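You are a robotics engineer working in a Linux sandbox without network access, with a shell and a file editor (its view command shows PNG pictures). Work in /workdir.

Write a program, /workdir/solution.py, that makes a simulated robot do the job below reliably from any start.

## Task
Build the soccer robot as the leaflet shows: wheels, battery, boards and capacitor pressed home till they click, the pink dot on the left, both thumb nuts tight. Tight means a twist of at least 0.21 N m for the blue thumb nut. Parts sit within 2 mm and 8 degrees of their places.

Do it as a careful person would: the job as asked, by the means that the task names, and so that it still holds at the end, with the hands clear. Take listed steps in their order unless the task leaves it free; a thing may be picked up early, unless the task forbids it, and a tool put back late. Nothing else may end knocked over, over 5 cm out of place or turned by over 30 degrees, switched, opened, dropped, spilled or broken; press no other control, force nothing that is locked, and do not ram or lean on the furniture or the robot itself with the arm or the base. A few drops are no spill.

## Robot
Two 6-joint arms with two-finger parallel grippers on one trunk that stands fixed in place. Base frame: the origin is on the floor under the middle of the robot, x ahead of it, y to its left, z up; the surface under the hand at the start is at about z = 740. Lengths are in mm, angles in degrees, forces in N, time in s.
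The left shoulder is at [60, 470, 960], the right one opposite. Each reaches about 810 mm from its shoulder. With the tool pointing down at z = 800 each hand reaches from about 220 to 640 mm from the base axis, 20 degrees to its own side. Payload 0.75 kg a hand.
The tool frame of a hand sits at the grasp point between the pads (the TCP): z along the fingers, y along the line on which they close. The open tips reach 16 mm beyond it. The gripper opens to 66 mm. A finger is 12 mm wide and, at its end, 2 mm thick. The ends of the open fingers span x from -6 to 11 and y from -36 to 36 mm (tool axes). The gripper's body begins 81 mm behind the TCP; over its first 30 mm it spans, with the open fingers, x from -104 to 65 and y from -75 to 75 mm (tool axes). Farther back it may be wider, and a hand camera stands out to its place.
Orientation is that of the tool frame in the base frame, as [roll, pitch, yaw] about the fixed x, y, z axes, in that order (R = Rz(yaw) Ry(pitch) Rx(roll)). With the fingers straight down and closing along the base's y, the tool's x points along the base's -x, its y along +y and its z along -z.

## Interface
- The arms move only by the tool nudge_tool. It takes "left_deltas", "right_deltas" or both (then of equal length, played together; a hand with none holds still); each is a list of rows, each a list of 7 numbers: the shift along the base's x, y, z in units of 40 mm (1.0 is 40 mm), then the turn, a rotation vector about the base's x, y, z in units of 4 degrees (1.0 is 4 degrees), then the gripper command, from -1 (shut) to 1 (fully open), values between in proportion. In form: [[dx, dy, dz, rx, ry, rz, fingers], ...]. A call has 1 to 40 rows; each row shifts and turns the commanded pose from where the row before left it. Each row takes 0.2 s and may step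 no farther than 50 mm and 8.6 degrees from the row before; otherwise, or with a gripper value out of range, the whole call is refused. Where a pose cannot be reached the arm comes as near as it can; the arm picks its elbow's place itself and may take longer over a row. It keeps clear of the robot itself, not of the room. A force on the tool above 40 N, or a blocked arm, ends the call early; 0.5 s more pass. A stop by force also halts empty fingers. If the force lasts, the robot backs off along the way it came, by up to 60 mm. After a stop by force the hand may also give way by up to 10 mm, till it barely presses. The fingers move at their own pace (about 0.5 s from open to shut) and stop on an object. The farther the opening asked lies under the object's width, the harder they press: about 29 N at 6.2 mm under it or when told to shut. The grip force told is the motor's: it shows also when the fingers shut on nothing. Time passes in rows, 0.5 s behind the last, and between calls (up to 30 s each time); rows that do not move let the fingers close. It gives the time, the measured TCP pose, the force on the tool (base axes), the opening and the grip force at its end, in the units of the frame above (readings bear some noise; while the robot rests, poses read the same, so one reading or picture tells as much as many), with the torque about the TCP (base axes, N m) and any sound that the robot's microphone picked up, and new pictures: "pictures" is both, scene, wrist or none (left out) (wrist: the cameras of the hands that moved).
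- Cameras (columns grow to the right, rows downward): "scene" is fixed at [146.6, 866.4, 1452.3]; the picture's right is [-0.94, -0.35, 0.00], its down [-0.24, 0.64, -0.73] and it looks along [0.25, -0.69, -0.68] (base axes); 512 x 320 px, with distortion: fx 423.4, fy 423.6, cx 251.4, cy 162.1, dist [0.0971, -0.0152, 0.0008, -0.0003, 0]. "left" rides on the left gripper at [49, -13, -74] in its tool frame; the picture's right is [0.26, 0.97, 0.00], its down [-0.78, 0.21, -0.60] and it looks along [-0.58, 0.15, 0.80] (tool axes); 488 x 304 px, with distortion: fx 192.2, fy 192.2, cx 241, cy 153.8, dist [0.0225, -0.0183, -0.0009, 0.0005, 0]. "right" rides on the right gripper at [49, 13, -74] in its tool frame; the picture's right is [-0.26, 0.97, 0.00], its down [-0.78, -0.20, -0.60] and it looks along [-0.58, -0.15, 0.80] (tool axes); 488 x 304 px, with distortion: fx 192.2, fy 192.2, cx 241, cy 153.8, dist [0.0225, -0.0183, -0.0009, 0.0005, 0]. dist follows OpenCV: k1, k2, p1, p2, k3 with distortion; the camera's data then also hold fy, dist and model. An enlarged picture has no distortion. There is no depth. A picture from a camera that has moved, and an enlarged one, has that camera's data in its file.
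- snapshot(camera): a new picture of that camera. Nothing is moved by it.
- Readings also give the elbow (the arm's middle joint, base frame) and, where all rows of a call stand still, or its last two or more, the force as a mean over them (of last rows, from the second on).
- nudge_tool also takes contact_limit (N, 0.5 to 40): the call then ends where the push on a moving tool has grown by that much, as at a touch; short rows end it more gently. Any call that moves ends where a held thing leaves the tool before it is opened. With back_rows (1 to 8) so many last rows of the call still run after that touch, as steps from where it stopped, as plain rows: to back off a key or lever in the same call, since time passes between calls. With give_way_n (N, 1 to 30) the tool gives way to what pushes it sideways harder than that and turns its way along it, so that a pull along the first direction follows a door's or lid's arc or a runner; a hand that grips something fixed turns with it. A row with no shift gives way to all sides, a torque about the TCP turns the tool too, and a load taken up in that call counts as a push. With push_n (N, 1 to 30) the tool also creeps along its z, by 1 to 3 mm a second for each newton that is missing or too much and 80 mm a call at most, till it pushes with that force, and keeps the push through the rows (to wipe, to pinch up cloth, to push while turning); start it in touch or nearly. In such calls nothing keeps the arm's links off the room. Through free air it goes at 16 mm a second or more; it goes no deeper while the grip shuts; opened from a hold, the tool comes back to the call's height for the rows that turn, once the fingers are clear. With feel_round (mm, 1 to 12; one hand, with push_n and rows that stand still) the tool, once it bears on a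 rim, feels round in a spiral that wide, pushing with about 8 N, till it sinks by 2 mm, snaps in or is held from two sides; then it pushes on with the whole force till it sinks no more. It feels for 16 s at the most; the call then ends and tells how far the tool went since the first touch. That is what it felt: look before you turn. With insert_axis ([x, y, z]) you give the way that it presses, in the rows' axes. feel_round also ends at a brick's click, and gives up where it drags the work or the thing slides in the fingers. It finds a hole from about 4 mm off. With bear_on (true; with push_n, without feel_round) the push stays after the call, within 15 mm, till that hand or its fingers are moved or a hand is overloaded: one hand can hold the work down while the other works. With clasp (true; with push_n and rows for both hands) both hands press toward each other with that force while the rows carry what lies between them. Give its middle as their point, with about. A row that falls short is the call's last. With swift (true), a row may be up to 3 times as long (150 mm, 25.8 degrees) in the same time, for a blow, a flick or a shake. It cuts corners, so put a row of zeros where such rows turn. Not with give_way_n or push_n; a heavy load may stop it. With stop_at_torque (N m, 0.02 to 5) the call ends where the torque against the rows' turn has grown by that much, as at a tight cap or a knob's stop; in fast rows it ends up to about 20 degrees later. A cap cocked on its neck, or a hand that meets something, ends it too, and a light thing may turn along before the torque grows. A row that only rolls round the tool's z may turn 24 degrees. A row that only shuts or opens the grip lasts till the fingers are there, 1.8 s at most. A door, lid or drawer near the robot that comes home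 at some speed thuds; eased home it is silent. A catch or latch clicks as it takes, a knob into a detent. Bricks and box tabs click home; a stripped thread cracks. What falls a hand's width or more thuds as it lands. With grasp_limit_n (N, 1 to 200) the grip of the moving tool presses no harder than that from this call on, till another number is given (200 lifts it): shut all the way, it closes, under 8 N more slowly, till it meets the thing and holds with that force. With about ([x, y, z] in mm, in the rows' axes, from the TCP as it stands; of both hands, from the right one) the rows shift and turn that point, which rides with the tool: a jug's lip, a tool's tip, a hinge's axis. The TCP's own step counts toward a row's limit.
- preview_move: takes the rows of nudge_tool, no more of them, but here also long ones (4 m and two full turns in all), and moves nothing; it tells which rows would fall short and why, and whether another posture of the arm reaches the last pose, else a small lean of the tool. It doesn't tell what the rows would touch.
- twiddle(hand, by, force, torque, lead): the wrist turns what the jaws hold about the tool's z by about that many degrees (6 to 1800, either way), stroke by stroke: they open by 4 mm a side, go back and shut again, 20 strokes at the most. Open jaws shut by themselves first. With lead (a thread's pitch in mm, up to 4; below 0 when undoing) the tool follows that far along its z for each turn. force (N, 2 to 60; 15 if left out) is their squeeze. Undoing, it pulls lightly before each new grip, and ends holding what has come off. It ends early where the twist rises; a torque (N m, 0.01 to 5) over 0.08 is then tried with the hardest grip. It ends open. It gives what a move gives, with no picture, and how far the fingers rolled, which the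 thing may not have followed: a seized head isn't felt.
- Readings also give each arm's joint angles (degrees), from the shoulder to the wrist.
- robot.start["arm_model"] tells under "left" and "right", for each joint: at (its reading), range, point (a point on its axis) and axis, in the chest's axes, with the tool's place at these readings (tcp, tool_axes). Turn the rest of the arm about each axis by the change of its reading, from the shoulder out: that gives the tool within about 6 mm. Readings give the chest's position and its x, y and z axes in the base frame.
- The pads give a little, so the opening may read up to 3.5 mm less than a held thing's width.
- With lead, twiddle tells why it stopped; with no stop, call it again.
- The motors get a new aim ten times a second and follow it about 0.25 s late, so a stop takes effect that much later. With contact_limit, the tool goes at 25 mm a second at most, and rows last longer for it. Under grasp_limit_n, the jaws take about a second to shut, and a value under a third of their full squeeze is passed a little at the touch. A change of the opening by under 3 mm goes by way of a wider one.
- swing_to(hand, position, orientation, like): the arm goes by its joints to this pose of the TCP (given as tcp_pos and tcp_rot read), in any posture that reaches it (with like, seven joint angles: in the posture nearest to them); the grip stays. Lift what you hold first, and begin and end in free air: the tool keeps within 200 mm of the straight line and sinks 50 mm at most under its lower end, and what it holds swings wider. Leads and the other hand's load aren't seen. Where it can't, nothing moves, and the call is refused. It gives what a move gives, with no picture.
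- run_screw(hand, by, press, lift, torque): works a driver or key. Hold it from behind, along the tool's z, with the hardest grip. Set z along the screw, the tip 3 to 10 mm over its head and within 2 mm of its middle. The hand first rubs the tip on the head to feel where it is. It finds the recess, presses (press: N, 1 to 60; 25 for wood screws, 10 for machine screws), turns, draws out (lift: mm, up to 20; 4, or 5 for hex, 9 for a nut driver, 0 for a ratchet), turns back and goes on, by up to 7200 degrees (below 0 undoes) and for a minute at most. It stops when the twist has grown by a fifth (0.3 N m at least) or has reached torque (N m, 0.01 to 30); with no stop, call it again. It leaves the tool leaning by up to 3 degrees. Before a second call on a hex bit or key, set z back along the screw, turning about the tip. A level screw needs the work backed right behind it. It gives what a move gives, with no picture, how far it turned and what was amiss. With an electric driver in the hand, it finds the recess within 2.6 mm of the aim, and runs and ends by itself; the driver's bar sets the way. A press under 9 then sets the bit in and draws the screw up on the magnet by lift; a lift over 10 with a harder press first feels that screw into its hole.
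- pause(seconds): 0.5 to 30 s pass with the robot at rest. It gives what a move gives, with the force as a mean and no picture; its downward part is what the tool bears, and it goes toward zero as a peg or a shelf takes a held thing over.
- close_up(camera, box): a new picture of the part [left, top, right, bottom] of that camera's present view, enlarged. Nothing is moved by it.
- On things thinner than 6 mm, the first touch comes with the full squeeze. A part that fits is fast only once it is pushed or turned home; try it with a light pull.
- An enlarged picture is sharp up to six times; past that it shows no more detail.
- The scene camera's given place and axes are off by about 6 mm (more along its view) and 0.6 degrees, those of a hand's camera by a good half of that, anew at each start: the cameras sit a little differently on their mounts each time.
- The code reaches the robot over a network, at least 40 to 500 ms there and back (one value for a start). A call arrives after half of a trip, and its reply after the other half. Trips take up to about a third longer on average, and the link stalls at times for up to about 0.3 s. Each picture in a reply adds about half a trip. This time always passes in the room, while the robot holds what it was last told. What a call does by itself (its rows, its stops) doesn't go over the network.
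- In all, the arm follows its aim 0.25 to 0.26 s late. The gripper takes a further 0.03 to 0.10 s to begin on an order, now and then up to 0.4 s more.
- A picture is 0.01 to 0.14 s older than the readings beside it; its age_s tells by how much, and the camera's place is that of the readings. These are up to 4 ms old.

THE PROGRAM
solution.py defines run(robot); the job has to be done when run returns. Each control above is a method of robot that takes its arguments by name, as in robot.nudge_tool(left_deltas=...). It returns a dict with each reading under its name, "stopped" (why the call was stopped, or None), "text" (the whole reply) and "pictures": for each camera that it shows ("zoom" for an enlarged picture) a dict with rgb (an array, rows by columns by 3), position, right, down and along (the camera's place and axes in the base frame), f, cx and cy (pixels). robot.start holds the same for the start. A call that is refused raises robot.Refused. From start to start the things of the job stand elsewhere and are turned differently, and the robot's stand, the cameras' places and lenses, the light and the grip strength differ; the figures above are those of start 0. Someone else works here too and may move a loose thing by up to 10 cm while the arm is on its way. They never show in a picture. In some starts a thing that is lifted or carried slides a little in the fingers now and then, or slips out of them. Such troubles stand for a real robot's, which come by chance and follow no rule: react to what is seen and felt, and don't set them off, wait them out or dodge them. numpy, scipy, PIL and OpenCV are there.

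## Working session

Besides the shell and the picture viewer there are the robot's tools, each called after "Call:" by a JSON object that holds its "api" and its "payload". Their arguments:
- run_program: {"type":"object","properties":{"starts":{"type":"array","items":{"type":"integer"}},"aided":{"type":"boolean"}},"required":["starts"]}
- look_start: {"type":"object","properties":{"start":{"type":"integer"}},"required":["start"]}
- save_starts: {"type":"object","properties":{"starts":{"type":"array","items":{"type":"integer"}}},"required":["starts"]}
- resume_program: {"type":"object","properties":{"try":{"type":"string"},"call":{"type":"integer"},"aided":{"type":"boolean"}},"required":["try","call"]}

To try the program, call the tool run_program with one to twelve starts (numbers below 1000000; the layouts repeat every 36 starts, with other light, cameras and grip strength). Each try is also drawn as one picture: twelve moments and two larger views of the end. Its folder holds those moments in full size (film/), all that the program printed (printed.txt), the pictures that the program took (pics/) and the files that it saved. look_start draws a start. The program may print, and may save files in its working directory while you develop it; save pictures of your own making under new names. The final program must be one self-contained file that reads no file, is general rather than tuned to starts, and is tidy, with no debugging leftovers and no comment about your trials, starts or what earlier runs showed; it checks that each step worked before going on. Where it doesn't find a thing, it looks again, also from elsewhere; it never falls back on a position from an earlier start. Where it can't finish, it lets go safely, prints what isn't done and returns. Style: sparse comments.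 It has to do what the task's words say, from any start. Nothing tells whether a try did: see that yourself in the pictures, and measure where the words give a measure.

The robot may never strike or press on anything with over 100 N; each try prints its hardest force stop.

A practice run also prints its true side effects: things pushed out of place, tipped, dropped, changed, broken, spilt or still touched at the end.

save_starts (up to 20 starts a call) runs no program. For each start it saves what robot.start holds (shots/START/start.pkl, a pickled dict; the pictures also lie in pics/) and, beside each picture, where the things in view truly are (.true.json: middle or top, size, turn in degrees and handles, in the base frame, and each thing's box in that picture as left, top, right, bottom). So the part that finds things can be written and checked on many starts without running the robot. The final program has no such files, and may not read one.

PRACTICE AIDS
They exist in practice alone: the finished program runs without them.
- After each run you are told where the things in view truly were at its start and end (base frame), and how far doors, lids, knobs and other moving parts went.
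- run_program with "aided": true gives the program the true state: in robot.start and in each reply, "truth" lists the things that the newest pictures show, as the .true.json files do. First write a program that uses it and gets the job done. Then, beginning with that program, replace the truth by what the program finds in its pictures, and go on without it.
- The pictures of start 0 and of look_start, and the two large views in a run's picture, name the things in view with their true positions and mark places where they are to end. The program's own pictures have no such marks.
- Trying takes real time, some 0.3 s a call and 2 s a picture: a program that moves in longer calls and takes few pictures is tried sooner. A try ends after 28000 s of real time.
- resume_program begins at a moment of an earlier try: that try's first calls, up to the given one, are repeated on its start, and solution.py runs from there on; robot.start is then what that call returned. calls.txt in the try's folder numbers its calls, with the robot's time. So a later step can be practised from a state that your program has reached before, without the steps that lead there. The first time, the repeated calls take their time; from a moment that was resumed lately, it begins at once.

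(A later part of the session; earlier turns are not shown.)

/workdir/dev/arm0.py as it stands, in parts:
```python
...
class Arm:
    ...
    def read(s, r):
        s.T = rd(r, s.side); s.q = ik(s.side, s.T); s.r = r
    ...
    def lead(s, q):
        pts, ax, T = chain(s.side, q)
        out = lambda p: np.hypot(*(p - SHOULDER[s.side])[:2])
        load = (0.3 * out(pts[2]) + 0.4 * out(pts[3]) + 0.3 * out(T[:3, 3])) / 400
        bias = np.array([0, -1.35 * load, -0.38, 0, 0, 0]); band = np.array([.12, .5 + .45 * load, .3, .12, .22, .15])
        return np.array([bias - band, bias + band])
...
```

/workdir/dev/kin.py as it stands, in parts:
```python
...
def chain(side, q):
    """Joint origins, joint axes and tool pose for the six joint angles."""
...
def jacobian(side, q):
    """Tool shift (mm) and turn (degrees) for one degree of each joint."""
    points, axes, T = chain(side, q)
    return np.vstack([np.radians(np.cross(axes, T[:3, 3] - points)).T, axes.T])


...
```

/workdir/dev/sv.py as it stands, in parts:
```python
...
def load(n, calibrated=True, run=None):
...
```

```bash
cd /workdir && cat dev/find.py; cat sm tl lg py; grep -n "turned\|stroke\|end " runs/038_start2/log.txt | head -40
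```

```text
# ---------------------------------------------------------------- finding things in wide pictures

TINTS = ('other', 'table', 'yellow', 'orange', 'red', 'green', 'blue', 'pink', 'pale', 'dark', 'finger')


def tints(view):
    """The rough colour of each pixel, judged beside the colour of the table."""
    if not hasattr(view, 'tint'):
        uv = np.mgrid[:view.size[1], :view.size[0]][::-1].transpose(1, 2, 0)
        fingers = np.isfinite(render(view, [(fingers_shape(round(view.width, 1)), view.tool)], uv[::4, ::4].reshape(-1, 2))[0])
        fingers = cv2.dilate(cv2.resize(fingers.reshape(uv[::4, ::4].shape[:2]).astype(np.uint8), view.size), np.ones((13, 13))) > 0
        rgb = view.smooth(1.) + 4
        r, g, b = np.log(rgb).transpose(2, 0, 1)
        bluish = (b - r > 0.2) & (b - r < 0.9) & (g - r > 0.08) & (g > 3.9) & ~fingers
        table = np.median(rgb[bluish], 0) if bluish.mean() > 0.01 else COLOURS[0, :3]
        view.rgb, view.blurs = (view.rgb * (COLOURS[0, :3] / table)).clip(0, 255).astype(np.uint8), {}
        r, g, b = np.log(view.smooth(1.) + 8).transpose(2, 0, 1)
        rules = {'table': (np.abs(b - r - 0.38) < 0.17) & (np.abs(g - r - 0.17) < 0.1) & (g > 4.1) & (g < 5.2),
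                 'yellow': (g - b > 0.2) & (r - g > -0.12) & (r - g < 0.42) & (r > 4),
                 'orange': (r - g >= 0.42) & (g - b > 0.2), 'red': (r - g > 0.4) & (np.abs(g - b) <= 0.2) & (r - b > 0.35),
                 'green': (g - r > 0.25) & (g - b > 0.05), 'blue': (b - r > 0.62) & (b - g > 0.3),
                 'pink': (r - g > 0.35) & (b - g > 0.25), 'pale': (r > 5.05) & (np.abs(b - r) < 0.2) & (np.abs(g - r) < 0.15),
                 'dark': np.maximum(r, b) < 4.1, 'finger': fingers}
        view.tint = np.zeros(r.shape, np.uint8)
        for name in ('dark', *(n for n in rules if n != 'dark')):
            view.tint[rules[name]] = TINTS.index(name)
    return view.tint


# For each kind: how many there are, the height of its usual stand, and its telltale patches (tint, a tint beside it,
# least and most area in mm2, the patch's middle).
MARKS = {'deck': (1, 14, [('yellow', 'green', 30, 300, (5, -42.5, 8)), ('green', 'green', 3000, 30000, (8, 0, 0))]),
         'bar': (1, 10, [('pink', 'dark', 200, 900, (0, 34, 8)), ('dark', 'dark', 3500, 10000, (0, 0, 4))]),
         'wheel': (4, 0, [('yellow', 'yellow', 700, 3500, (0, 0, 8))]), 'battery': (1, 0, [('orange', 'orange', 400, 5000, (0, 0, 15))]),
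         'nut': (2, 0, [('blue', 'blue', 200, 1100, (0, 0, 11))]), 'solenoid': (1, 0, [('red', 'red', 30, 1500, (-31, 0, 14))]),
         'motor': (4, 0, [('yellow', 'yellow', 20, 650, (0, 0, 17))]), 'red': (1, 3, [('red', 'red', 25, 2400, (0, 0, 36))]),
         'blue': (1, 3, [('blue', 'blue', 15, 1700, (0, 0, 36))]),
         'spacer': (2, 0, [('pale', 'pale', 70, 400, (0, 0, 40)), ('pale', 'pale', 150, 1000, (0, 0, 20))]),
         'capacitor': (1, 2, [('dark', 'dark', 25, 1600, (0, 0, 32)), ('pale', 'dark', 60, 400, (0, 0, 45))])}
# Where the upper face bears screws or lettering that the other faces lack, and the tint round them.
BADGES = {'wheel': (np.c_[polygon(6.5, 36), np.full(36, 14)], 'yellow'),
          'battery': (np.mgrid[-9:10:3, -24:25:3, 26:27].reshape(3, -1).T, 'orange')}
AXIAL = ('motor', 'spacer', 'nut', 'capacitor')


def landing(view, uv, height):
    rays, eye = view.rays(uv), view.T[:3, 3]
    return eye + rays * ((height - eye[2]) / np.minimum(rays[..., 2], -1e-3))[..., None]


def lookup(view, image, P, outside):
    uv = view.project(P)
    x, y = np.clip(uv, 0, view.size - 1).round().astype(int).T
    return np.where(view.inside(uv, 0), image[y, x], outside)


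def tinted(view, P, *names):
    """Which points show one of these tints; those outside the picture count as behind a finger."""
    return np.isin(lookup(view, tints(view), P, TINTS.index('finger')), [TINTS.index(n) for n in names])


def in_reach(P):
    return (P[..., 0] > 170) & (np.hypot(P[..., 0] - 60, np.abs(P[..., 1]) - 470) < 800) & (np.abs(P[..., 1]) < 680)


def covered(view, things):
    """The pixels that these things hide, and a narrow rim."""
    mask = np.zeros(view.size[::-1], np.uint8)
    for t in things:
        uv = view.project(apply(t.T, t.kind.points))
        mask[tuple(uv[view.inside(uv, 0)].round().astype(int).T[::-1])] = 1
    return cv2.dilate(mask, cv2.getStructuringElement(cv2.MORPH_ELLIPSE, (11, 11))) > 0


def patches(view, hidden, tint, beside, least, most):
    near = cv2.dilate((tints(view) == TINTS.index(beside)).astype(np.uint8), np.ones((21, 21)))
    mask = cv2.morphologyEx(near * ((tints(view) == TINTS.index(tint)) & ~hidden), cv2.MORPH_CLOSE, np.ones((3, 3)))
    _, _, stats, uv = cv2.connectedComponentsWithStats(mask)
    rays, P = view.rays(uv[1:]), landing(view, uv[1:], TABLE + 20)
    area = stats[1:, 4] * (((P - view.T[:3, 3]) @ view.T[:3, 2]) / view.f) ** 2 * (rays @ view.T[:3, 2]) / np.sqrt(np.maximum(-rays[:, 2], .1))
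    return uv[1:][(area > least) & (area < most) & (rays[:, 2] < -0.5) & in_reach(P)]


def neighbours(view, things, p):
    """The fingers, and the things that stand near the line of sight to p."""
    way = unit(p - view.T[:3, 3])
    return [(fingers_shape(round(view.width, 1)), view.tool)] + [
        (t.kind.shape, t.T) for t in things if np.linalg.norm(np.cross(t.centre - p, way)) < t.kind.shape.radius + 70]


def showing(views, p, first=None):
    """The pictures in which the point is not behind a finger, the nearest first."""
    ring = p + np.c_[polygon(14, 6), np.zeros(6)]
    clear = [v for v in views if v is first or tinted(v, ring, 'finger').sum() < 2 and unit(p - v.T[:3, 3])[2] < -0.45]
    return sorted(clear, key=lambda v: np.linalg.norm(p - v.T[:3, 3]) / v.f * (v is not first))


def badge(view, kind, T):
    """How much the marks on the upper face speak for this pose."""
    if kind.name not in BADGES or T[2, 2] < 0.8:
        return 0
    points, tint = BADGES[kind.name]
    red, _, blue = view.at(view.project(apply(T, points)), 0.5).T
    return 25 * np.clip(((blue > 0.55 * red).mean() - 0.1) / 0.08, -1, 1) * (not tinted(view, apply(T, points), 'finger').any())


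def looks(kind, T):
    """The shape to look for; the turn of a standing capacitor's plug is told later."""
    return CAN if kind.name == 'capacitor' and T[2, 2] > 0.9 else kind.shape


def confirm(views, things, kind, T, slack):
    """Follow a guess through the pictures that show it. Gives the pose, the share of edges found and their weight."""
    shape, cov, places, tally, bonus = looks(kind, T), spread(slack), [], [], 0
    for view in views:
        others = neighbours(view, things, apply(T, shape.mid))
        found, share, tight = fit([view], shape, T, others, cov, 4.5 + shape.radius / 25 * (not tally))
        total = Edges(view, shape, found, others).weight.sum()
        if total > 10:
            tally.append((share, total))
            if share > 0.45:
                T, cov = found, tight + spread((2, 2, 1.5, .5, .5, 1))
                places.append(apply(T, shape.mid))
                bonus += badge(view, kind, T)
        if len(tally) == 1 and share < 0.4:
            break
    if not places:
        return T, 0., 0.
    share, total = np.array(tally).T
    surety = (share @ total + 0.3 * 15) / (total.sum() + 15) - 0.12 * (len(tally) < 2)
    return pose(np.mean(places, 0) - places[-1]) @ T, surety, (share - 0.45) @ total + bonus


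def explain(views, things, kind, view, uv, anchor, supports):
    """The pose of a part of this kind that best explains a patch, as confirm gives it."""
    guesses, shape = [], kind.shape
    for rest in kind.rests:
        axial = abs(rest[2, 2]) > 0.9 and kind.name in AXIAL
        for yaw in (0, 7.5, 15) if kind.name == 'wheel' else range(0, 1 if axial else 360, 10 if shape.radius > 60 else 15):
            T = spin(Z, yaw) @ rest
            for height in supports:
                p = landing(view, uv, height + apply(T, anchor)[2])
                U = pose(p - apply(T, anchor)) @ T
                pixel = np.linalg.norm(p - view.T[:3, 3]) / view.f
                e = Edges(view, looks(kind, U), U, neighbours(view, (), p), max(3., shape.radius / pixel / 14), 100)
                shift, score = e.shift(U, (10 + shape.radius / 6) / pixel)
                guesses.append((score, pose(landing(view, uv + shift, p[2]) - p) @ U))
    best, tried = (None, 0., -np.inf), []
    for _, T in sorted(guesses, key=lambda g: -g[0]):
        if len(tried) < 5 and all(np.linalg.norm(misfit(kind, T, U)[3:]) > 25 or abs(T[2, 3] - U[2, 3]) > 14 or T[2, 2] * U[2, 2] < -0.5 for U in tried):
            tried.append(T)
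            tilt = 6 if kind.name == 'deck' else 3
            found = confirm(showing(views, apply(T, shape.mid), view)[:4], things, kind, T, (5, 5, 6, tilt, tilt, 8))
            best = max(best, found, key=lambda f: f[2])
    return best


def settled(kind, T):
    """The pose put flat on the table if it nearly is, and how far it may be off."""
    for rest in kind.rests:
        level = nudged(T, np.r_[0, 0, 0, np.degrees(np.cross(T[:3, :3] @ rest[2, :3], Z))], apply(T, kind.shape.mid))
        if kind.name in AXIAL and abs(rest[2, 2]) < 0.5:
            level = nudged(T, np.r_[0, 0, 0, np.degrees(np.cross(T[:3, 2], unit(T[:3, 2] * (1, 1, 0))))], apply(T, kind.shape.mid))
        elif level[2, :3] @ rest[2, :3] < 0.99:
            continue
        sink = TABLE + apply(rest, kind.shape.mid)[2] - apply(T, kind.shape.mid)[2]
        if np.linalg.norm(rotvec(level @ inv(T))) < 4 and sink > -2.5 and kind.name not in SOCKETS:
            return pose(Z * sink) @ level, (4, 4, 1.5, .5, .5, 5)
    return T, (4, 4, 3, 3, 3, 5)


def detect(views, things, name, wanted, anywhere=False):
    """Up to so many parts of a kind that the known things (the chassis first) do not account for."""
    kind, found, seeds = KINDS[name], [], []
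    _, stand, marks = MARKS[name]
    for view in views:
        hidden = covered(view, [t for t in things if not (anywhere and t.fitted)])
        for k, (*patch, anchor) in enumerate(marks):
            for uv in patches(view, hidden, *patch):
                p = landing(view, uv, TABLE + 20)
                seeds.append((np.linalg.norm(p - view.T[:3, 3]) + 1000 * k, view, uv, anchor, p))
    for _, view, uv, anchor, p in sorted(seeds, key=lambda s: s[0])[:60]:
        sure = [T for T, share, _ in found if share > 0.68]
        if len(sure) >= wanted:
            break
        if any(np.linalg.norm(view.project(apply(T, kind.shape.mid)) - uv) < kind.shape.radius for T in sure):
            continue
        supports = [TABLE + stand, *[TABLE] * bool(anywhere and stand > 8)]
        if anywhere and np.linalg.norm((landing(view, uv, things[0].T[2, 3] + 30) - things[0].centre)[:2]) < 110:
            supports += [things[0].T[2, 3] + h for h in (2, 20, 36, 56, 76)]
        T, share, weight = explain(views, things, kind, view, uv, anchor, supports)
        trace('seed', name, p, share, weight)
        if share > 0.52 and all(np.linalg.norm(apply(T, kind.shape.mid) - t.centre) > 12 for t in things[1:]):
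            rivals = [f for f in found if np.linalg.norm(apply(f[0], kind.shape.mid) - apply(T, kind.shape.mid)) < 17]
            found = [f for f in found if not any(f is r for r in rivals)] + [max([*rivals, (T, share, weight)], key=lambda f: f[2])]
    return [Thing(kind, *settled(kind, T), share) for T, share, _ in sorted(found, key=lambda f: -f[1])[:wanted]]


def keyed(views, things, T):
    """The capacitor's pose with its turn told by its plug and by the lettering over its key."""
    shape, turns = KINDS['capacitor'].shape, np.arange(0, 360, 3)
    label = np.mgrid[-10.9:-10:1, -5.5:5.6:0.25, 29.5:32.6:0.5].reshape(3, -1).T
    score = np.zeros(len(turns))
    for view in views:
        others = neighbours(view, things, apply(T, shape.mid))
        U, share, _ = fit([view], CAN, T, others, (4, 4, 3, 1, 1, 1), 4, 6)
        U = nudged(U, np.r_[0, 0, 0, -U[:3, 2] * (rotvec(U @ inv(T)) @ U[:3, 2])], U[:3, 3])
        grey = view.smooth(0.7).mean(2)
        size = int(2 * view.f / np.linalg.norm(U[:3, 3] - view.T[:3, 3])) | 1
        ink = cv2.morphologyEx(grey, cv2.MORPH_TOPHAT, np.ones((size, size))) > 22
        for k, a in enumerate(turns if share > 0.4 else ()):
            W = U @ spin(Z, a)
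            e = Edges(view, shape, W, others)
            if len(e.P):
                *_, offset, quality = e.search(W, 3., 1.)
                score[k] += (e.weight * (((quality > 0.2) & (np.abs(offset) < 1.6)) - 0.45))[e.P[:, 2] < 11.9].sum()
            facing = np.clip(3 * (unit(view.T[:3, 3] - apply(W, label[0])) @ -W[:3, 0] - 0.2), 0, 1)
            score[k] += facing * 60 * (lookup(view, ink, apply(W, label), False).mean() - 0.12)
    score = score + (np.roll(score, 1) + np.roll(score, -1)) / 2
    k = score.argmax()
    a, b, c = np.roll(score, 1 - k)[:3]
    trace('note', 'keyed', turns[k], b, score[np.abs((turns - turns[k] + 180) % 360 - 180) > 25].max())
    return T @ spin(Z, turns[k] + 1.5 * (a - c) / min(a - 2 * b + c, -1e-6))


def spot_chassis(views):
    """The picture that shows the chassis best and its pose there, for arms whose errors are not known yet."""
    kind, seeds, best = KINDS['chassis'], [], (None, None, 0.5)
    grid = np.mgrid[200:800:6, -500:500:6, TABLE + PLATE:TABLE + PLATE + 1].transpose(1, 2, 3, 0)[:, :, 0]
    r = 6 * np.hypot(*np.mgrid[-24:25, -24:25])
    for view in views:
        plate, table = (tinted(view, grid.reshape(-1, 3), *names).reshape(grid.shape[:2]) * 1. for names in (('other', 'pale', 'dark'), ('table',)))
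        disc, ring = (cv2.filter2D(a, -1, k / k.sum(), borderType=cv2.BORDER_CONSTANT) for a, k in ((plate, r < 80), (table, (r > 105) & (r < 140))))
        score = disc ** 4 * ring
        seeds.append((score.max(), view, grid.reshape(-1, 3)[score.argmax()]))
    for _, view, p in sorted(seeds, key=lambda s: -s[0]):
        T, share, _ = explain([view], (), kind, view, view.project(p), (5, 0, 0), [TABLE + PLATE - 4])
        best = max(best, (view, T, share), key=lambda b: b[2])
        if share > 0.6:
            break
    return best[:2]


def carve(views, things):
    """Points on whatever stands on the table besides these things, and places where the table is bare."""
    grid = np.mgrid[170:900:6, -700:700:6, TABLE:TABLE + 1].transpose(1, 2, 3, 0)[:, :, 0]
    P = grid.reshape(-1, 3)
    bare = np.any([tinted(v, P, 'table') for v in views], 0).reshape(grid.shape[:2]).astype(np.uint8)
    _, labels, stats, _ = cv2.connectedComponentsWithStats(cv2.erode(bare, np.ones((3, 3))))
    top = cv2.fillConvexPoly(0 * bare, cv2.convexHull(cv2.findNonZero((labels == 1 + stats[1:, 4].argmax()).astype(np.uint8))), 1)
    standing = (cv2.erode(top, np.ones((3, 3))) > 0).ravel() & in_reach(P) & ~np.all([tinted(v, P, 'finger') for v in views], 0)
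    clear = [cv2.erode(((tints(v) == TINTS.index('table')) | covered(v, things)).astype(np.uint8), np.ones((3, 3))) for v in views]
    layers = []
    for z in range(3, 220, 6):
        standing[standing] = ~np.any([lookup(v, mask, P[standing] + z * Z, 0) for v, mask in zip(views, clear)], 0)
        standing = cv2.morphologyEx(standing.reshape(bare.shape).astype(np.uint8), cv2.MORPH_OPEN, np.ones((2, 1))).ravel() & standing > 0
        layers.append(standing.reshape(bare.shape).astype(np.uint8))
    shells = [P[(layer > cv2.erode(above, np.ones((3, 3)))).ravel()] + (3 + 6 * k) * Z for k, (layer, above) in enumerate(zip(layers, layers[1:] + [0 * bare]))]
    return np.vstack(shells), grid[::2, ::2][cv2.erode(bare & top, np.ones((9, 9)))[::2, ::2] > 0][:, :2]
#!/bin/bash
# sm RUN: one-line story
cd /workdir; grep "WAY\|TROUBLE\|SAVED\|refound\|relocated\|studied\|HEMMED\|route" runs/$1/log.txt | awk '{ if ($2=="WAY") printf "%s:%s%s%s(%s) ", $1, substr($3,1,3), toupper(substr($4,1,1)), ($6=="True"?"":($6=="False"?"-park":"-hand")), $5; else if ($2=="SAVED") printf "[ok %s %s]\n", $3, $5; else { $1=$1; printf "\n   %s\n", substr($0,1,110) } }' | grep -v '^$' | head -${2:-45}
#!/bin/bash
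# tl RUN t0 t1 [drop]
cd /workdir; awk -v a=$2 -v b=$3 '$1+0>=a && $1+0<=b' runs/$1/log.txt | grep -v "${4:-xxxx}" | tr -s ' ' | sed 's/\[ /[/g; s/-0\. /0 /g; s/0\. /0 /g; s/ moved//' | cut -c1-${W:-150}
#!/bin/bash
# lg RUN [pattern to drop]
cd /workdir; grep -v "${2:-sight\|find\|calib}" runs/$1*/log.txt | tr -s ' ' | sed 's/\[ /[/g; s/-0\. /0 /g; s/0\. /0 /g' | cut -c1-${W:-170}
#!/bin/bash
export OMP_NUM_THREADS=1 OPENBLAS_NUM_THREADS=1; exec python3 "$@"
406:1612 stroke right 25 [ 0.  0. -1.]
409:1633 turned [ 0.2 -0.1  5.7] [-0.2  0.6 -1.   0.   0.   0.1] [-0.1  1.1 -0.2 -0.1  0.2 -0.1] [ 7.   5.1 -4. ] [-0.12, 0.02, 0.04] 26.8 [([454.0, -126.0, 866.0], 89.0)]
412:1651 turned [ 0.5 -0.4  5.3] [ 0.1 -0.6 -1.6 -0.1 -0.1  0. ] [-0.1  0.3 -0.7  0.1  0.4 -0.3] [ 9.4  9.1 -0.1] [-0.06, 0.01, 0.02] 26.1 [([454.0, -126.0, 865.0], -81.0)]
415:1667 turned [ 0.3 -0.3  4.4] [ 0.7  0.1 -2.2 -0.2 -0.1  0. ] [ 0.5  0.  -1.5  0.1  0.2 -0.5] [ 3.4  4.2 -5.4] [-0.02, -0.1, 0.09] 26.1 [([454.0, -126.0, 865.0], 100.0)]
418:1683 turned [ 0.3 -0.3  3.9] [ 1.   0.  -2.  -0.2 -0.2  0. ] [ 0.4  0.2 -1.5  0.2  0.1 -0.3] [ 4.5  5.  -6.4] [0.06, -0.18, 0.07] 26.1 [([454.0, -126.0, 864.0], -79.0)]
421:1699 turned [ 0.3 -0.4  3.4] [-0.5  0.1 -2.8 -0.2 -0.2  0.1] [ 0.9  0.  -2.3  0.3  0.1 -0.3] [10.7 10.6 -1.4] [-0.25, 0.19, 0.08] 26.1 [([454.0, -126.0, 864.0], 101.0)]
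424:1715 turned [ 0.3 -0.4  2.9] [ 1.2  0.2 -2.7 -0.2 -0.3  0.2] [-0.3  0.3 -1.1  0.4  0.  -0.3] [11.2  8.6 -1.3] [-0.1, 0.23, 0.04] 26.1 [([454.0, -126.0, 863.0], -78.0)]
427:1730 turned [ 0.3 -0.3  2.5] [ 0.7  0.1 -1.8  0.  -0.1  0.3] [-0.3  0.3 -1.6  0.3  0.2  0.1] [ 3.4  6.2 -7. ] [0.08, -0.15, 0.01] 26.1 [([453.0, -127.0, 863.0], 101.0)]
430:1746 turned [ 0.2 -0.4  1.8] [ 0.5 -1.1 -5.6 -0.1  0.  -0.1] [-0.3  0.1 -3.5  0.2 -0.1 -0.2] [10.3  8.5 -3.3] [0.05, -0.03, 0.03] 26.1 [([453.0, -126.0, 862.0], -79.0)]
433:1762 turned [ 0.2 -0.4  1.4] [ 0.3 -0.2 -5.9 -0.   0.1 -0. ] [ 0.   0.1 -4.9  0.2 -0.1 -0.1] [10.8  8.8 -2.6] [0.03, -0.01, 0.09] 25.9 [([453.0, -126.0, 862.0], 101.0)]
436:1778 turned [ 0.2 -0.4  0.8] [ 1.5 -0.1 -5.3 -0.4 -0.1 -0. ] [-0.4  0.2 -4.5  0.3 -0.2  0.3] [ 9.4  7.9 -3.8] [0.05, -0.14, 0.06] 26.1 [([453.0, -126.0, 861.0], -79.0)]
```

```bash
cd /workdir && cat > dev/x.py <<'E'
import pickle,numpy as np,sys
np.set_printoptions(precision=2,suppress=True,linewidth=200)
f=open('runs/%s/joints.pkl'%sys.argv[1],'rb');R=[]
while True:
    try:R.append(pickle.load(f))
    except EOFError:break
a,b=float(sys.argv[2]),float(sys.argv[3])
last={}
for r in R:
    if a<=r['t']<=b:
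        s=r['side'];c=r['commands'][-1]
        print('%.0f'%r['t'],s[0],len(r['path']),'F' if r['free'] else '-','J2: want %.2f got %.2f lead %.2f band %.2f %.2f'%(r['path'][-1][1]-r['start'][1],r['q'][1]-r['start'][1],c[1]-r['q'][1],*r['band'][:,1]),'| J3: want %.2f got %.2f lead %.2f band %.2f %.2f'%(r['path'][-1][2]-r['start'][2],r['q'][2]-r['start'][2],c[2]-r['q'][2],*r['band'][:,2]),'q2 %.0f'%r['q'][1],r['force'].round(0))
E
./py dev/x.py 038_start2 1612 1780
```

```text
1621 l 33 F J2: want -27.43 got -27.34 lead -1.91 band -1.82 -0.16 | J3: want 13.20 got 12.97 lead 0.33 band -0.78 0.11 q2 -5 [ 8. -2.  0.]
1624 r 5 F J2: want 0.96 got 1.05 lead -0.52 band -2.86 -0.42 | J3: want 6.03 got 6.03 lead 0.52 band -0.15 0.52 q2 36 [1. 3. 4.]
1625 r 5 F J2: want 1.29 got 1.11 lead -0.22 band -2.84 -0.41 | J3: want 2.48 got 2.51 lead 0.45 band -0.19 0.48 q2 37 [0. 2. 3.]
1633 r 24 - J2: want 0.99 got 0.60 lead -2.47 band -2.85 -0.40 | J3: want -1.58 got -1.07 lead -0.02 band -0.18 0.49 q2 37 [ 7.  5. -4.]
1640 r 24 F J2: want -0.46 got -0.38 lead -2.91 band -2.84 -0.39 | J3: want 1.02 got 0.65 lead 0.84 band -0.19 0.48 q2 37 [10. 10. -1.]
1641 r 1 F J2: want -0.16 got -0.19 lead -2.81 band -2.84 -0.39 | J3: want 0.47 got 0.20 lead 0.74 band -0.19 0.48 q2 37 [11. 10. -1.]
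1651 r 24 - J2: want 1.06 got 0.78 lead -2.57 band -2.85 -0.40 | J3: want -1.49 got -1.26 lead 0.26 band -0.18 0.49 q2 37 [ 9.  9. -0.]
1658 r 24 F J2: want -0.39 got -0.69 lead -2.53 band -2.83 -0.39 | J3: want 1.04 got 1.11 lead 0.41 band -0.19 0.47 q2 37 [10. 10. -2.]
1660 r 1 F J2: want 0.35 got 0.03 lead -0.07 band -2.83 -0.39 | J3: want -0.15 got -0.01 lead -0.33 band -0.19 0.47 q2 37 [-8. -6.  0.]
1667 r 24 - J2: want 1.16 got 0.91 lead -2.60 band -2.86 -0.40 | J3: want -1.57 got -1.56 lead 0.48 band -0.18 0.49 q2 38 [ 3.  4. -5.]
1674 r 24 F J2: want -0.57 got -0.76 lead -2.64 band -2.83 -0.39 | J3: want 1.47 got 1.30 lead 0.64 band -0.19 0.48 q2 37 [11. 10. -1.]
1675 r 1 F J2: want 0.26 got -0.03 lead -0.10 band -2.83 -0.39 | J3: want 0.03 got 0.14 lead 0.36 band -0.19 0.47 q2 37 [1. 2. 3.]
1683 r 24 - J2: want 1.16 got 1.01 lead -2.71 band -2.86 -0.41 | J3: want -1.57 got -1.74 lead 0.66 band -0.18 0.49 q2 38 [ 4.  5. -6.]
1690 r 24 F J2: want -0.67 got -0.88 lead -2.63 band -2.84 -0.39 | J3: want 1.67 got 1.38 lead 0.76 band -0.19 0.48 q2 37 [11.  9. -3.]
1692 r 1 F J2: want 0.10 got -0.01 lead -0.99 band -2.84 -0.39 | J3: want 0.44 got 0.08 lead 0.83 band -0.19 0.48 q2 37 [ 1. -1. -0.]
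1699 r 24 - J2: want 1.03 got 0.79 lead -2.62 band -2.86 -0.40 | J3: want -1.14 got -1.30 lead 0.65 band -0.18 0.49 q2 38 [11. 11. -1.]
1706 r 24 F J2: want -0.54 got -0.82 lead -2.55 band -2.83 -0.39 | J3: want 1.63 got 1.28 lead 0.83 band -0.19 0.48 q2 37 [10.  8. -1.]
1708 r 1 F J2: want 0.30 got -0.03 lead -0.06 band -2.83 -0.39 | J3: want 0.31 got 0.37 lead 0.41 band -0.19 0.47 q2 37 [1. 2. 3.]
1715 r 24 - J2: want 1.19 got 1.27 lead -2.93 band -2.86 -0.41 | J3: want -1.69 got -2.19 lead 0.99 band -0.18 0.49 q2 38 [11.  9. -1.]
1722 r 24 F J2: want -0.73 got -1.06 lead -2.50 band -2.83 -0.39 | J3: want 1.87 got 1.61 lead 0.72 band -0.19 0.48 q2 37 [10. 10. -1.]
1723 r 1 F J2: want 0.23 got 0.06 lead -0.22 band -2.83 -0.38 | J3: want 0.45 got 0.38 lead 0.53 band -0.20 0.47 q2 37 [1. 1. 3.]
1730 r 24 - J2: want 1.08 got 0.98 lead -2.75 band -2.86 -0.40 | J3: want -1.49 got -1.74 lead 0.74 band -0.18 0.49 q2 38 [ 3.  6. -7.]
1738 r 24 F J2: want -0.55 got -1.00 lead -2.37 band -2.83 -0.39 | J3: want 1.55 got 1.21 lead 0.80 band -0.19 0.48 q2 36 [ 3.  4. -3.]
1739 r 1 F J2: want 0.34 got -0.04 lead -0.01 band -2.83 -0.39 | J3: want 0.51 got 0.07 lead 0.91 band -0.19 0.47 q2 36 [1. 0. 4.]
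1746 r 24 - J2: want 1.25 got 1.19 lead -2.79 band -2.86 -0.40 | J3: want -1.14 got -1.88 lead 1.22 band -0.18 0.49 q2 38 [10.  8. -3.]
1754 r 24 F J2: want -0.71 got -1.06 lead -2.47 band -2.83 -0.39 | J3: want 2.14 got 1.53 lead 1.07 band -0.19 0.48 q2 37 [ 9.  8. -3.]
1755 r 1 F J2: want 0.36 got -0.12 lead 0.10 band -2.83 -0.39 | J3: want 0.53 got 0.22 lead 0.78 band -0.19 0.47 q2 36 [2. 1. 4.]
1762 r 24 - J2: want 1.34 got 1.16 lead -2.66 band -2.86 -0.40 | J3: want -1.15 got -1.92 lead 1.25 band -0.18 0.49 q2 38 [11.  9. -3.]
1770 r 24 F J2: want -0.63 got -1.25 lead -2.20 band -2.82 -0.38 | J3: want 2.27 got 2.11 lead 0.62 band -0.19 0.47 q2 36 [11. 10. -1.]
1771 r 1 F J2: want 0.65 got -0.03 lead 0.30 band -2.82 -0.38 | J3: want 0.15 got 0.31 lead 0.30 band -0.20 0.47 q2 36 [1. 2. 3.]
1778 r 24 - J2: want 1.50 got 1.49 lead -2.84 band -2.86 -0.41 | J3: want -1.61 got -2.64 lead 1.51 band -0.17 0.49 q2 38 [ 9.  8. -4.]
```

```bash
cd /workdir && sed -n 1,263p dev/parts.py | grep -n -i "nut\|def \|^[A-Z_]* *[,=]" | cut -c1-220; ls runs/038_start2 | head -20
```

```text
5:TABLE = 740.
6:PLATE = 34.5
7:CRADLES = (45, -45, 125, -125)
8:RODS = ((5, 66), (5, -66))
9:ROD_TOP = 95.
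10:DECK_TOP = 30.5
11:NUT_SEAT = DECK_TOP + 48
12:TIP, PAD = 15.6, 3.
13:SOCKETS = {'red': (50, 26, 20.3), 'blue': (50, -28, 14.3), 'capacitor': (-44, 26, 8.3)}
16:def polygon(r, n, phase=0.):
21:def wall(s, a, b, at, thick, height, T=EYE):
27:def chassis_shape():
51:def deck_shape():
80:def finger_points(width, k):
86:def fingers_shape(width):
96:def motor_shape():
108:def wheel_shape():
121:def solenoid_shape():
129:def battery_shape():
136:def plug_shape(half, edges):
143:def board_shape(colour):
158:def capacitor_shape(with_plug=True):
167:def spacer_shape():
176:def bar_shape():
184:def nut_shape():
195:def fan(centre, axis, width, past, cost=0., step=10):
206:def resting(shape, R):
212:UP, OVER, SIDE = (0, 0, 0), (180, 0, 0), (0, 90, 0)
213:RESTS = {'motor': [UP, SIDE], 'wheel': [UP, OVER], 'battery': [UP, OVER, SIDE, (0, -90, 0)], 'spacer': [UP, SIDE],
214:         'capacitor': [UP, SIDE], 'red': [UP, (0, 93, 0), (0, -93, 0)], 'blue': [UP, (0, 93, 0), (0, -93, 0)], 'nut': [UP, OVER], 'bar': [UP, OVER]}
215:PARKINGS = {'motor': [(0, 4), (1, 6)], 'spacer': [(0, 4), (1, 8)], 'capacitor': [(0, 9)], 'red': [], 'blue': [], 'deck': [(0, 7)]}
221:    def __init__(self, name, shape, grips=(), turns=1, ends_alike=False):
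236:def fans(axis, width, *spots, step=10):
240:def board_grips(half):
245:KINDS = {k.name: k for k in (
262:    Kind('nut', nut_shape(), fans(Y, 28, (0, 0, 9.5, 4.5, 0), (0, 0, 9.5, 2.5, 2)), 36))}
263:CAN = capacitor_shape(False)
calls.txt
f001.pkl
f002.pkl
f003.pkl
f004.pkl
f005.pkl
f006.pkl
f007.pkl
f008.pkl
f009.pkl
f010.pkl
f011.pkl
f012.pkl
f013.pkl
f014.pkl
f015.pkl
f016.pkl
f017.pkl
f018.pkl
f019.pkl
```

```bash
cd /workdir && sed -n 80,95p dev/parts.py; sed -n 176,263p dev/parts.py; tail -12 runs/038_start2/log.txt | cut -c1-200; ls runs/038_start2 | grep -v "^f[0-9]"
```

```text
def finger_points(width, k):
    return [(x, k * (width / 2 + y), z) for xs, ys, z in (((-1.05, 8.75), (-0.08, 1.94), TIP), ((-20, 21.1), (4.92, 24.7), -42))
            for x in xs for y in ys]


@lru_cache(64)
def fingers_shape(width):
    s = Shape()
    for k in (1, -1):
        s.hull(finger_points(width, k), 'finger')
        s.cyl(9.5, 5.5, 27, 'finger', spin(X, -90 * k, (21.2, k * width / 2, -56.7)), '')
        s.hull([(x, k * (width / 2 + y), z) for x, z in ((-20, -42), (21.1, -42), (-27, -62), (26, -50), (-22, -85), (26, -85))
                for y in (5.5, 27)], 'finger', edges=False)
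    return s.done()


def bar_shape():
    s = Shape()
    s.box(-22, 22, -82, 82, 0, 8, 'black')
    for y, r, colour in ((34, 13, 'pink'), (0, 15, 'yellow'), (-34, 13, 'lime')):
        s.dot(r, 0, y, 8, colour)
    return s.done()


def nut_shape():
    s = Shape()
    s.cyl(7, 0.1, 5, 'blue', edges='')
    s.cyl(13.8, 5.1, 13.9, 'blue', edges='s')
    for r, z in ((13.8, 13.9), (13.8, 5.1), (7, 0.1)):
        s.dot(r, 0, 0, z, 'sheen' if z > 1 else 'nylon')
    for z in (0, 14):
        s.dot(3.2, 0, 0, z, 'hole')
    return s.done()


def fan(centre, axis, width, past, cost=0., step=10):
    """Grips that close along axis on centre, coming from all round, with the tips going past the centre."""
    out = []
    for a in range(0, 360, step):
        z = turn(axis * a) @ (-Z if abs(axis[2]) < 0.5 else X)
        for y in (axis, -axis):
            x = np.cross(y, z)
            out.append((pose(centre + (past - TIP) * z - PAD * x, np.c_[x, y, z]), width, cost))
    return out


def resting(shape, R):
    """The pose, turned by R, in which the shape lies on z = 0 with its middle over the origin."""
    low = (np.vstack(shape.corners) @ R[2]).min()
    return pose((*-(R @ shape.mid)[:2], -low), R)


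UP, OVER, SIDE = (0, 0, 0), (180, 0, 0), (0, 90, 0)
RESTS = {'motor': [UP, SIDE], 'wheel': [UP, OVER], 'battery': [UP, OVER, SIDE, (0, -90, 0)], 'spacer': [UP, SIDE],
         'capacitor': [UP, SIDE], 'red': [UP, (0, 93, 0), (0, -93, 0)], 'blue': [UP, (0, 93, 0), (0, -93, 0)], 'nut': [UP, OVER], 'bar': [UP, OVER]}
PARKINGS = {'motor': [(0, 4), (1, 6)], 'spacer': [(0, 4), (1, 8)], 'capacitor': [(0, 9)], 'red': [], 'blue': [], 'deck': [(0, 7)]}


class Kind:
    """A sort of part: its shape, its grips (tool poses in its frame) and the turns that leave it the same."""

    def __init__(self, name, shape, grips=(), turns=1, ends_alike=False):
        self.name, self.shape, self.round = name, shape, turns > 1
        self.points = shape.surface(2.5)
        self.bounds = Shape()
        self.bounds.box(*np.c_[shape.lo, shape.hi].ravel(), 'any')
        self.bounds.done()
        self.lead = 12.5 if name == 'motor' else shape.mid[2] - shape.lo[2]
        self.grips, self.widths, self.costs = (np.array([g[k] for g in grips]) for k in range(3))
        self.same = np.array([spin(Z, a) for a in np.arange(turns) * 360 / turns])
        self.rests = [resting(shape, turn(v)) for v in RESTS.get(name, [(0, 0, 0)])]
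        self.parkings = [(self.rests[k], cost) for k, cost in PARKINGS.get(name, [(0, 4)])]
        if ends_alike:
            self.same = np.vstack([self.same, self.same @ spin(X, 180, 2 * shape.mid)])


def fans(axis, width, *spots, step=10):
    return [g for *centre, past, cost in spots for g in fan(centre, axis, width, past, cost, step)]


def board_grips(half):
    return (fans(X, 1.6, (0, 0, 38, 8, 0), (0, 0, 43, 4.5, 1)) + fans(X, 1.6, *((0, k * (half - 7), 42, 5, 1.5) for k in (1, -1)), step=5) +
            fans(Y, 2 * half, (0, 0, 37, 7, 0.5), (0, 0, 43, 5, 1), (0, 0, 19, 5, 1.2)) + fans(Y, 2 * half - 8, (0, 0, 6, 4, 1.5)))


KINDS = {k.name: k for k in (
    Kind('chassis', chassis_shape()),
    Kind('solenoid', solenoid_shape(), fans(Y, 26, (0, 0, 14, 8, 0), (0, 0, 18, 5, .8), (13, 0, 14, 6, 1.2), (-12, 0, 14, 6, 1.2), (0, 0, 7, 5, 1)) +
         fans(Z, 24, (0, 0, 12, 6, 1), (12, 0, 12, 5, 1.4)) + fans(X, 52.3, (-6.15, 0, 13, 6, 1.5))),
    Kind('motor', motor_shape(), fans(Y, 25, (0, 0, 25.5, 7, 0), (0, 0, 25.5, 3.5, 1.5), (0, 0, 20, 7, .6), (0, 0, 31, 7, .6),
                                      (0, 0, 31, 3.5, 2), (0, 0, 7, 6, 1.2), (0, 0, 44, 6, 1.2)), 60),
    Kind('wheel', wheel_shape(), fans(Y, 55.5, (0, 0, 8, 5.5, 0), (0, 0, 9, 4, .6)) + fans(Z, 16, (19, 0, 8, 8, 2.5), (21, 0, 8, 5, 3)), 60),
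    Kind('deck', deck_shape(), fans(X, 38, (5, 25, 6.5, 4, 0), (5, -25, 6.5, 4, 0)) + fans(X, 24, (-42, -24, 10, 6, 1)) +
         fans(Y, 24.4, (-42, -24, 10, 6, 1)) + [g for x, y, half in SOCKETS.values() for g in fans(Y, 2 * half + 5.2, (x, y, 5.5, 3, 2))] +
         fans(Z, 4, *((x, y, -2, 6, 2) for x, y in polygon(68, 12, 15)), step=30)),
    Kind('battery', battery_shape(), fans(X, 32, *((0, y, 16, 8 - abs(y) / 14, min(abs(y) / 12, 1.2)) for y in (0, 8, -8, 28, -28))) +
         fans(Z, 26, *((0, y, 13, 8, 1) for y in (0, 24, -24)))),
    Kind('capacitor', capacitor_shape(), [g for a in range(0, 180, 15) for g in fans(turn(Z * a) @ Y, 22, (0, 0, 36, 7, 0), (0, 0, 20, 6, .7), step=15)]),
    Kind('blue', board_shape('blue'), board_grips(18)),
    Kind('red', board_shape('red'), board_grips(24)),
    Kind('spacer', spacer_shape(), fans(Y, 18, (0, 0, 32, 7, 0), (0, 0, 20, 7, 0), (0, 0, 8, 7, 0)), 36, True),
    Kind('bar', bar_shape(), fans(X, 44, *((0, y, 4, 6, abs(y) / 25) for y in (0, 25, -25, 48, -48))) + fans(Z, 8, *((0, y, 4, 8, 2) for y in (50, -50)), step=30)),
    Kind('nut', nut_shape(), fans(Y, 28, (0, 0, 9.5, 4.5, 0), (0, 0, 9.5, 2.5, 2)), 36))}
CAN = capacitor_shape(False)
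    self.send(commands + commands[-1:], **options)
    ~~~~~~~~~^^^^^^^^^^^^^^^^^^^^^^^^^^^^^^^^^^^^^
  File "solution.py", line 853, in send
    self.take(self.robot.nudge_tool(**{self.side + '_deltas': rows[k:k + 40]}, **options))
    ~~~~~~~~~^^^^^^^^^^^^^^^^^^^^^^^^^^^^^^^^^^^^^^^^^^^^^^^^^^^^^^^^^^^^^^^^^^^^^^^^^^^^^
  File "solution.py", line 777, in take
    trace('reply', self, reply)
    ~~~~~^^^^^^^^^^^^^^^^^^^^^^
  File "solution.py", line 2534, in trace
    if len(TROUBLES) >= MOST or time.time() - BEGUN > CAP * 60: print(CLOCK[0], *a[:2], file=LOG); raise Enough()
                                                                                                   ^^^^^^^^^^^^^^
<run_path>.Enough
calls.txt
film
film.png
joints.pkl
log.txt
pics
printed.txt
s0644.pkl
s0693.pkl
s0734.pkl
s0777.pkl
s0820.pkl
s0866.pkl
s0909.pkl
solution.py
```

```bash
cd /workdir && tail -32 runs/038_start2/calls.txt | cut -c1-260; cat > dev/x2.py <<'E'
import pickle,numpy as np,sys
exec(open('dev/kin.py').read())
np.set_printoptions(precision=1,suppress=True,linewidth=200)
f=open('runs/%s/joints.pkl'%sys.argv[1],'rb');R=[]
while True:
    try:R.append(pickle.load(f))
    except EOFError:break
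a,b=float(sys.argv[2]),float(sys.argv[3])
for r in R:
    if a<=r['t']<=b and r['side'][0] in sys.argv[4]:
        s=r['side'];c=r['commands'][-1];lead=c-r['q']
        ex=lead-np.clip(lead,*r['band'])
        J=jacobian(s,r['q'])
        P=np.vstack([r['start'],r['path']])
        print('%.0f'%r['t'],s[0],len(r['path']),'F' if r['free'] else '-',r['held'],'want',(J@(P[-1]-P[0]))[:3],'miss',(J@(P[-1]-r['q']))[:3],'excess*10',10*ex[:3],'state',((2*lead-r['band'].sum(0))/np.diff(r['band'],axis=0)[0])[:3])
E
./py dev/x2.py 038_start2 1230 1330 lr | tr -s ' ' | cut -c1-170
```

```text
950 1714.6 s nudge_tool
951 1714.7 s snapshot
952 1715.8 s nudge_tool
953 1721.9 s nudge_tool
954 1722.0 s close_up
955 1723.4 s nudge_tool
956 1724.6 s nudge_tool
957 1730.5 s nudge_tool
958 1730.7 s snapshot
959 1731.7 s nudge_tool
960 1737.8 s nudge_tool
961 1737.9 s close_up
962 1739.2 s nudge_tool
963 1740.4 s nudge_tool
964 1746.3 s nudge_tool
965 1746.5 s snapshot
966 1747.5 s nudge_tool
967 1753.7 s nudge_tool
968 1753.8 s close_up
969 1755.1 s nudge_tool
970 1756.3 s nudge_tool
971 1762.4 s nudge_tool
972 1762.5 s snapshot
973 1763.6 s nudge_tool
974 1769.7 s nudge_tool
975 1769.8 s close_up
976 1771.1 s nudge_tool
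977 1772.3 s nudge_tool
978 1778.2 s nudge_tool
979 1778.3 s snapshot
980 1779.4 s nudge_tool
981 1785.5 s nudge_tool
1232 l 35 F None want [-540. -600.5 -59.5] miss [ 0.1 -1.2 -0.1] excess*10 [-0.4 1.8 -2.3] state [-1.3 1.2 -1.5]
1236 r 2 F blue want [ 0.1 -0.4 -5. ] miss [-0.5 -0.4 -0.6] excess*10 [1.1 0. 5.7] state [1.6 0.8 2.6]
1238 r 2 F blue want [-0.9 -0.4 -8.3] miss [0.2 0. 0.6] excess*10 [0.8 0. 1.3] state [1.5 0.9 1.4]
1239 r 1 F blue want [ 0.3 -0. -2.9] miss [ 0.2 -0.2 -0.1] excess*10 [0.7 1. 0. ] state [1.4 1.1 0.5]
1240 r 1 - blue want [ 0.2 -0.4 -2.6] miss [-0.2 -0.6 -1.1] excess*10 [0.4 0. 3.1] state [1.2 0.9 1.9]
1241 r 1 - blue want [-0.2 -0.6 -3.6] miss [ 0.2 -0.5 -1.1] excess*10 [0.5 0. 2.7] state [1.3 1. 1.8]
1242 r 1 - blue want [ 0.2 -0.5 -3.6] miss [ 0.1 -0.7 -1.5] excess*10 [0.2 0. 6. ] state [1.1 0.9 2.7]
1243 r 1 - blue want [ 0.1 -0.7 -4. ] miss [-0.8 -1. -4. ] excess*10 [0.5 0.9 5.8] state [1.3 1.1 2.7]
1247 r 17 - blue want [-1.2 -1.3 -3.8] miss [-0.4 -0.3 -4. ] excess*10 [0. 0. 0.] state [-0.9 -0.6 -0.5]
1248 r 1 - blue want [-0.9 -0.7 -4.4] miss [-0.8 -0.6 -4.4] excess*10 [0.4 0. 6.6] state [ 1.2 -0.9 2.9]
1250 r 1 - blue want [-0.9 -1.1 -2.4] miss [-0.8 -0.5 -2.4] excess*10 [0. 0. 0.9] state [-0.9 -0.9 1.2]
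1251 r 1 - blue want [-1.1 -0.7 -4.3] miss [-0.5 -0.6 -2.7] excess*10 [ 0.1 -0.6 6.4] state [ 1. -1. 2.8]
1252 r 1 - blue want [-0.6 -0.6 -4.2] miss [-0.7 -0.8 -4.3] excess*10 [0.1 0. 8.4] state [ 1.1 -1. 3.4]
1257 r 17 - blue want [ 0.3 -0.1 -4.8] miss [0.2 0.4 1.2] excess*10 [0. 0. 0.] state [-0.6 0.9 0.3]
1261 r 4 - None want [-0.6 -5.7 29.6] miss [ 0.2 -1.2 -0.3] excess*10 [-1.1 -2.9 0. ] state [-1.6 -1.2 0.7]
1262 r 3 F None want [-0.9 -4.4 34.8] miss [ 0.6 -0.9 -0. ] excess*10 [-0.6 -1.8 0. ] state [-1.3 -1.1 -0. ]
1269 r 27 F None want [-299.5 -250. -36.4] miss [-0. -0.2 -0.8] excess*10 [-1.1 0. 0.2] state [-1.6 -0.9 1.1]
1274 l 20 F None want [ 82.3 -90.3 74.1] miss [-0.5 0.8 -1.7] excess*10 [0.9 0. 0. ] state [1.6 0.9 0.2]
1284 l 36 F None want [-470.5 427.3 5.9] miss [-0.2 -0.5 0.2] excess*10 [1. 0. 0.] state [ 1.6 -0.4 1. ]
1290 r 19 F None want [ 72.8 18.4 -95. ] miss [-0. -0.1 1. ] excess*10 [-0.1 0. 1.3] state [-1. 0.8 1.4]
1300 r 36 F None want [-118.9 311. 210. ] miss [-0.4 -0.7 -0.2] excess*10 [ 0. -0.9 0.4] state [-0.2 -1.1 1.1]
1308 r 20 F None want [109.1 20.1 -37.6] miss [ 0.1 -0.7 0.3] excess*10 [-2.6 0.2 -0.5] state [-2.4 1. -1.1]
1310 r 3 F None want [ -2. 8.1 -25.1] miss [ 0. -1.2 0.3] excess*10 [0. 0. 2.7] state [-0.9 0.9 1.8]
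1311 r 3 F None want [ -0.4 4.9 -21.1] miss [ 0.1 -0.7 0.5] excess*10 [0. 0. 0.] state [0.5 0.9 1. ]
1314 r 5 - red want [-1.4 -2.9 44.9] miss [-0.4 0.3 0.5] excess*10 [-1.3 -0.6 0. ] state [-1.7 -1.1 -0.8]
1321 r 23 F red want [ -5.9 185. 44.9] miss [2.2 0.9 0.8] excess*10 [0. 3.4 0. ] state [-0.1 1.3 -1. ]
1322 r 2 F red want [ 2.1 0.8 -10.3] miss [ 0.8 -0.5 -0.3] excess*10 [-1.3 0. 2. ] state [-1.7 1. 1.6]
```

```bash
cd /workdir && cat > dev/x2.py <<'E'
import pickle,numpy as np,sys
exec(open('dev/kin.py').read())
np.set_printoptions(precision=2,suppress=True,linewidth=200)
f=open('runs/%s/joints.pkl'%sys.argv[1],'rb');R=[]
while True:
    try:R.append(pickle.load(f))
    except EOFError:break
a,b=float(sys.argv[2]),float(sys.argv[3])
A=[];B=[];L=[]
for r in R:
    if a<=r['t']<=b and r['side'][0] in sys.argv[4]:
        s=r['side'];c=r['commands'][-1];lead=c-r['q']-r['band'].mean(0)
        P,ax,T=chain(s,r['q'])
        tau=-np.cross(ax,T[:3,3]-P)@r['force']/1000
        A.append(tau[:3]);B.append(lead[:3]);L.append(r)
A=np.array(A);B=np.array(B)
k=[np.polyfit(A[:,j],B[:,j],1) for j in range(3)]
print('K',[1/x[0] for x in k],[x[1] for x in k])
res=B-A*[x[0] for x in k]
print('sd',res.std(0))
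out=''
for r,e in zip(L,res):
    out+='%.0f%s%s:%d,%d,%d '%(r['t'],'F' if r['free'] else '',(r['held'] or '-')[0],*np.round(e*10))
print(out)
E
./py dev/x2.py 038_start2 1400 1800 r
```

```text
K [np.float64(9.710263775493784), np.float64(3.0324207589557637), np.float64(9.332417743392075)] [np.float64(-0.07042461343941205), np.float64(0.07649741295075511), np.float64(0.14206702176523184)]
sd [0.17 0.97 0.37]
1401s:2,10,-3 1402s:2,11,-6 1403s:2,16,-1 1404s:2,8,-1 1405s:1,6,-1 1406s:2,7,-5 1411-:1,-2,-2 1412F-:0,0,-6 1425F-:0,17,-3 1427F-:3,17,-1 1428F-:4,18,-8 1432s:0,-10,12 1438Fs:4,-13,-5 1440Fs:-2,7,-2 1450Fs:2,6,0 1452Fs:1,5,5 1453Fs:-2,8,0 1454s:-2,6,0 1456s:-1,6,1 1456s:-2,4,2 1458s:-2,6,5 1459s:-2,8,1 1460s:-1,-9,-2 1464s:1,4,3 1466s:-1,5,0 1467s:-1,7,2 1468s:-2,5,3 1469s:-3,10,6 1470s:-2,6,6 1471s:-2,7,6 1472s:-2,1,6 1477-:2,-12,1 1479F-:2,-13,6 1495F-:-1,3,4 1496F-:-2,5,3 1498F-:0,5,4 1502b:-1,-2,1 1509Fb:2,14,6 1510Fb:2,-15,-5 1520Fb:1,-15,2 1522Fb:-2,-16,4 1523Fb:-2,-18,5 1524b:-2,-11,4 1525b:-2,-15,6 1530b:-1,0,-2 1531b:-3,-3,-5 1532b:-3,-10,0 1534b:-3,14,5 1535b:-3,-15,0 1539b:-1,13,-6 1540b:1,19,3 1541b:1,8,-2 1542b:2,9,2 1544b:1,7,2 1545b:0,7,2 1546b:-1,1,-1 1547b:1,0,1 1552-:-2,-1,-4 1553F-:-2,0,-3 1565F-:1,12,3 1567F-:-2,6,3 1568F-:-3,7,4 1570F-:-2,0,3 1572n:-2,-1,-2 1576Fn:-3,9,3 1578Fn:-1,8,-1 1589Fn:2,8,1 1591Fn:-1,5,-1 1592Fn:-2,12,5 1594Fn:-1,-6,-4 1596Fn:-2,-16,6 1598Fn:-1,-16,4 1599Fn:1,-13,1 1600n:-2,15,2 1602n:-2,6,-4 1602n:-1,8,0 1604n:1,5,1 1605n:-2,-2,-1 1606n:-1,-9,1 1610-:0,-3,1 1612F-:-1,-5,0 1624F-:-2,5,1 1625F-:-2,9,2 1633-:-1,-4,-3 1640F-:-3,-15,3 1641F-:-2,-14,2 1651-:-2,-13,-3 1658F-:-2,-9,-1 1660F-:-1,17,-2 1667-:-3,-2,3 1674F-:-2,-13,1 1675F-:-1,9,0 1683-:-2,-1,5 1690F-:-2,-9,3 1692F-:-1,6,7 1699-:-3,-11,1 1706F-:-2,-10,3 1708F-:-1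,9,1 1715-:-3,-14,5 1722F-:0,-11,2 1723F-:2,8,3 1730-:-1,-1,6 1738F-:0,-4,6 1739F-:1,10,6 1746-:-2,-9,8 1754F-:-1,-7,6 1755F-:1,10,5 1762-:-2,-9,8 1770F-:-1,-9,1 1771F-:2,13,0 1778-:-2,-9,11 
```

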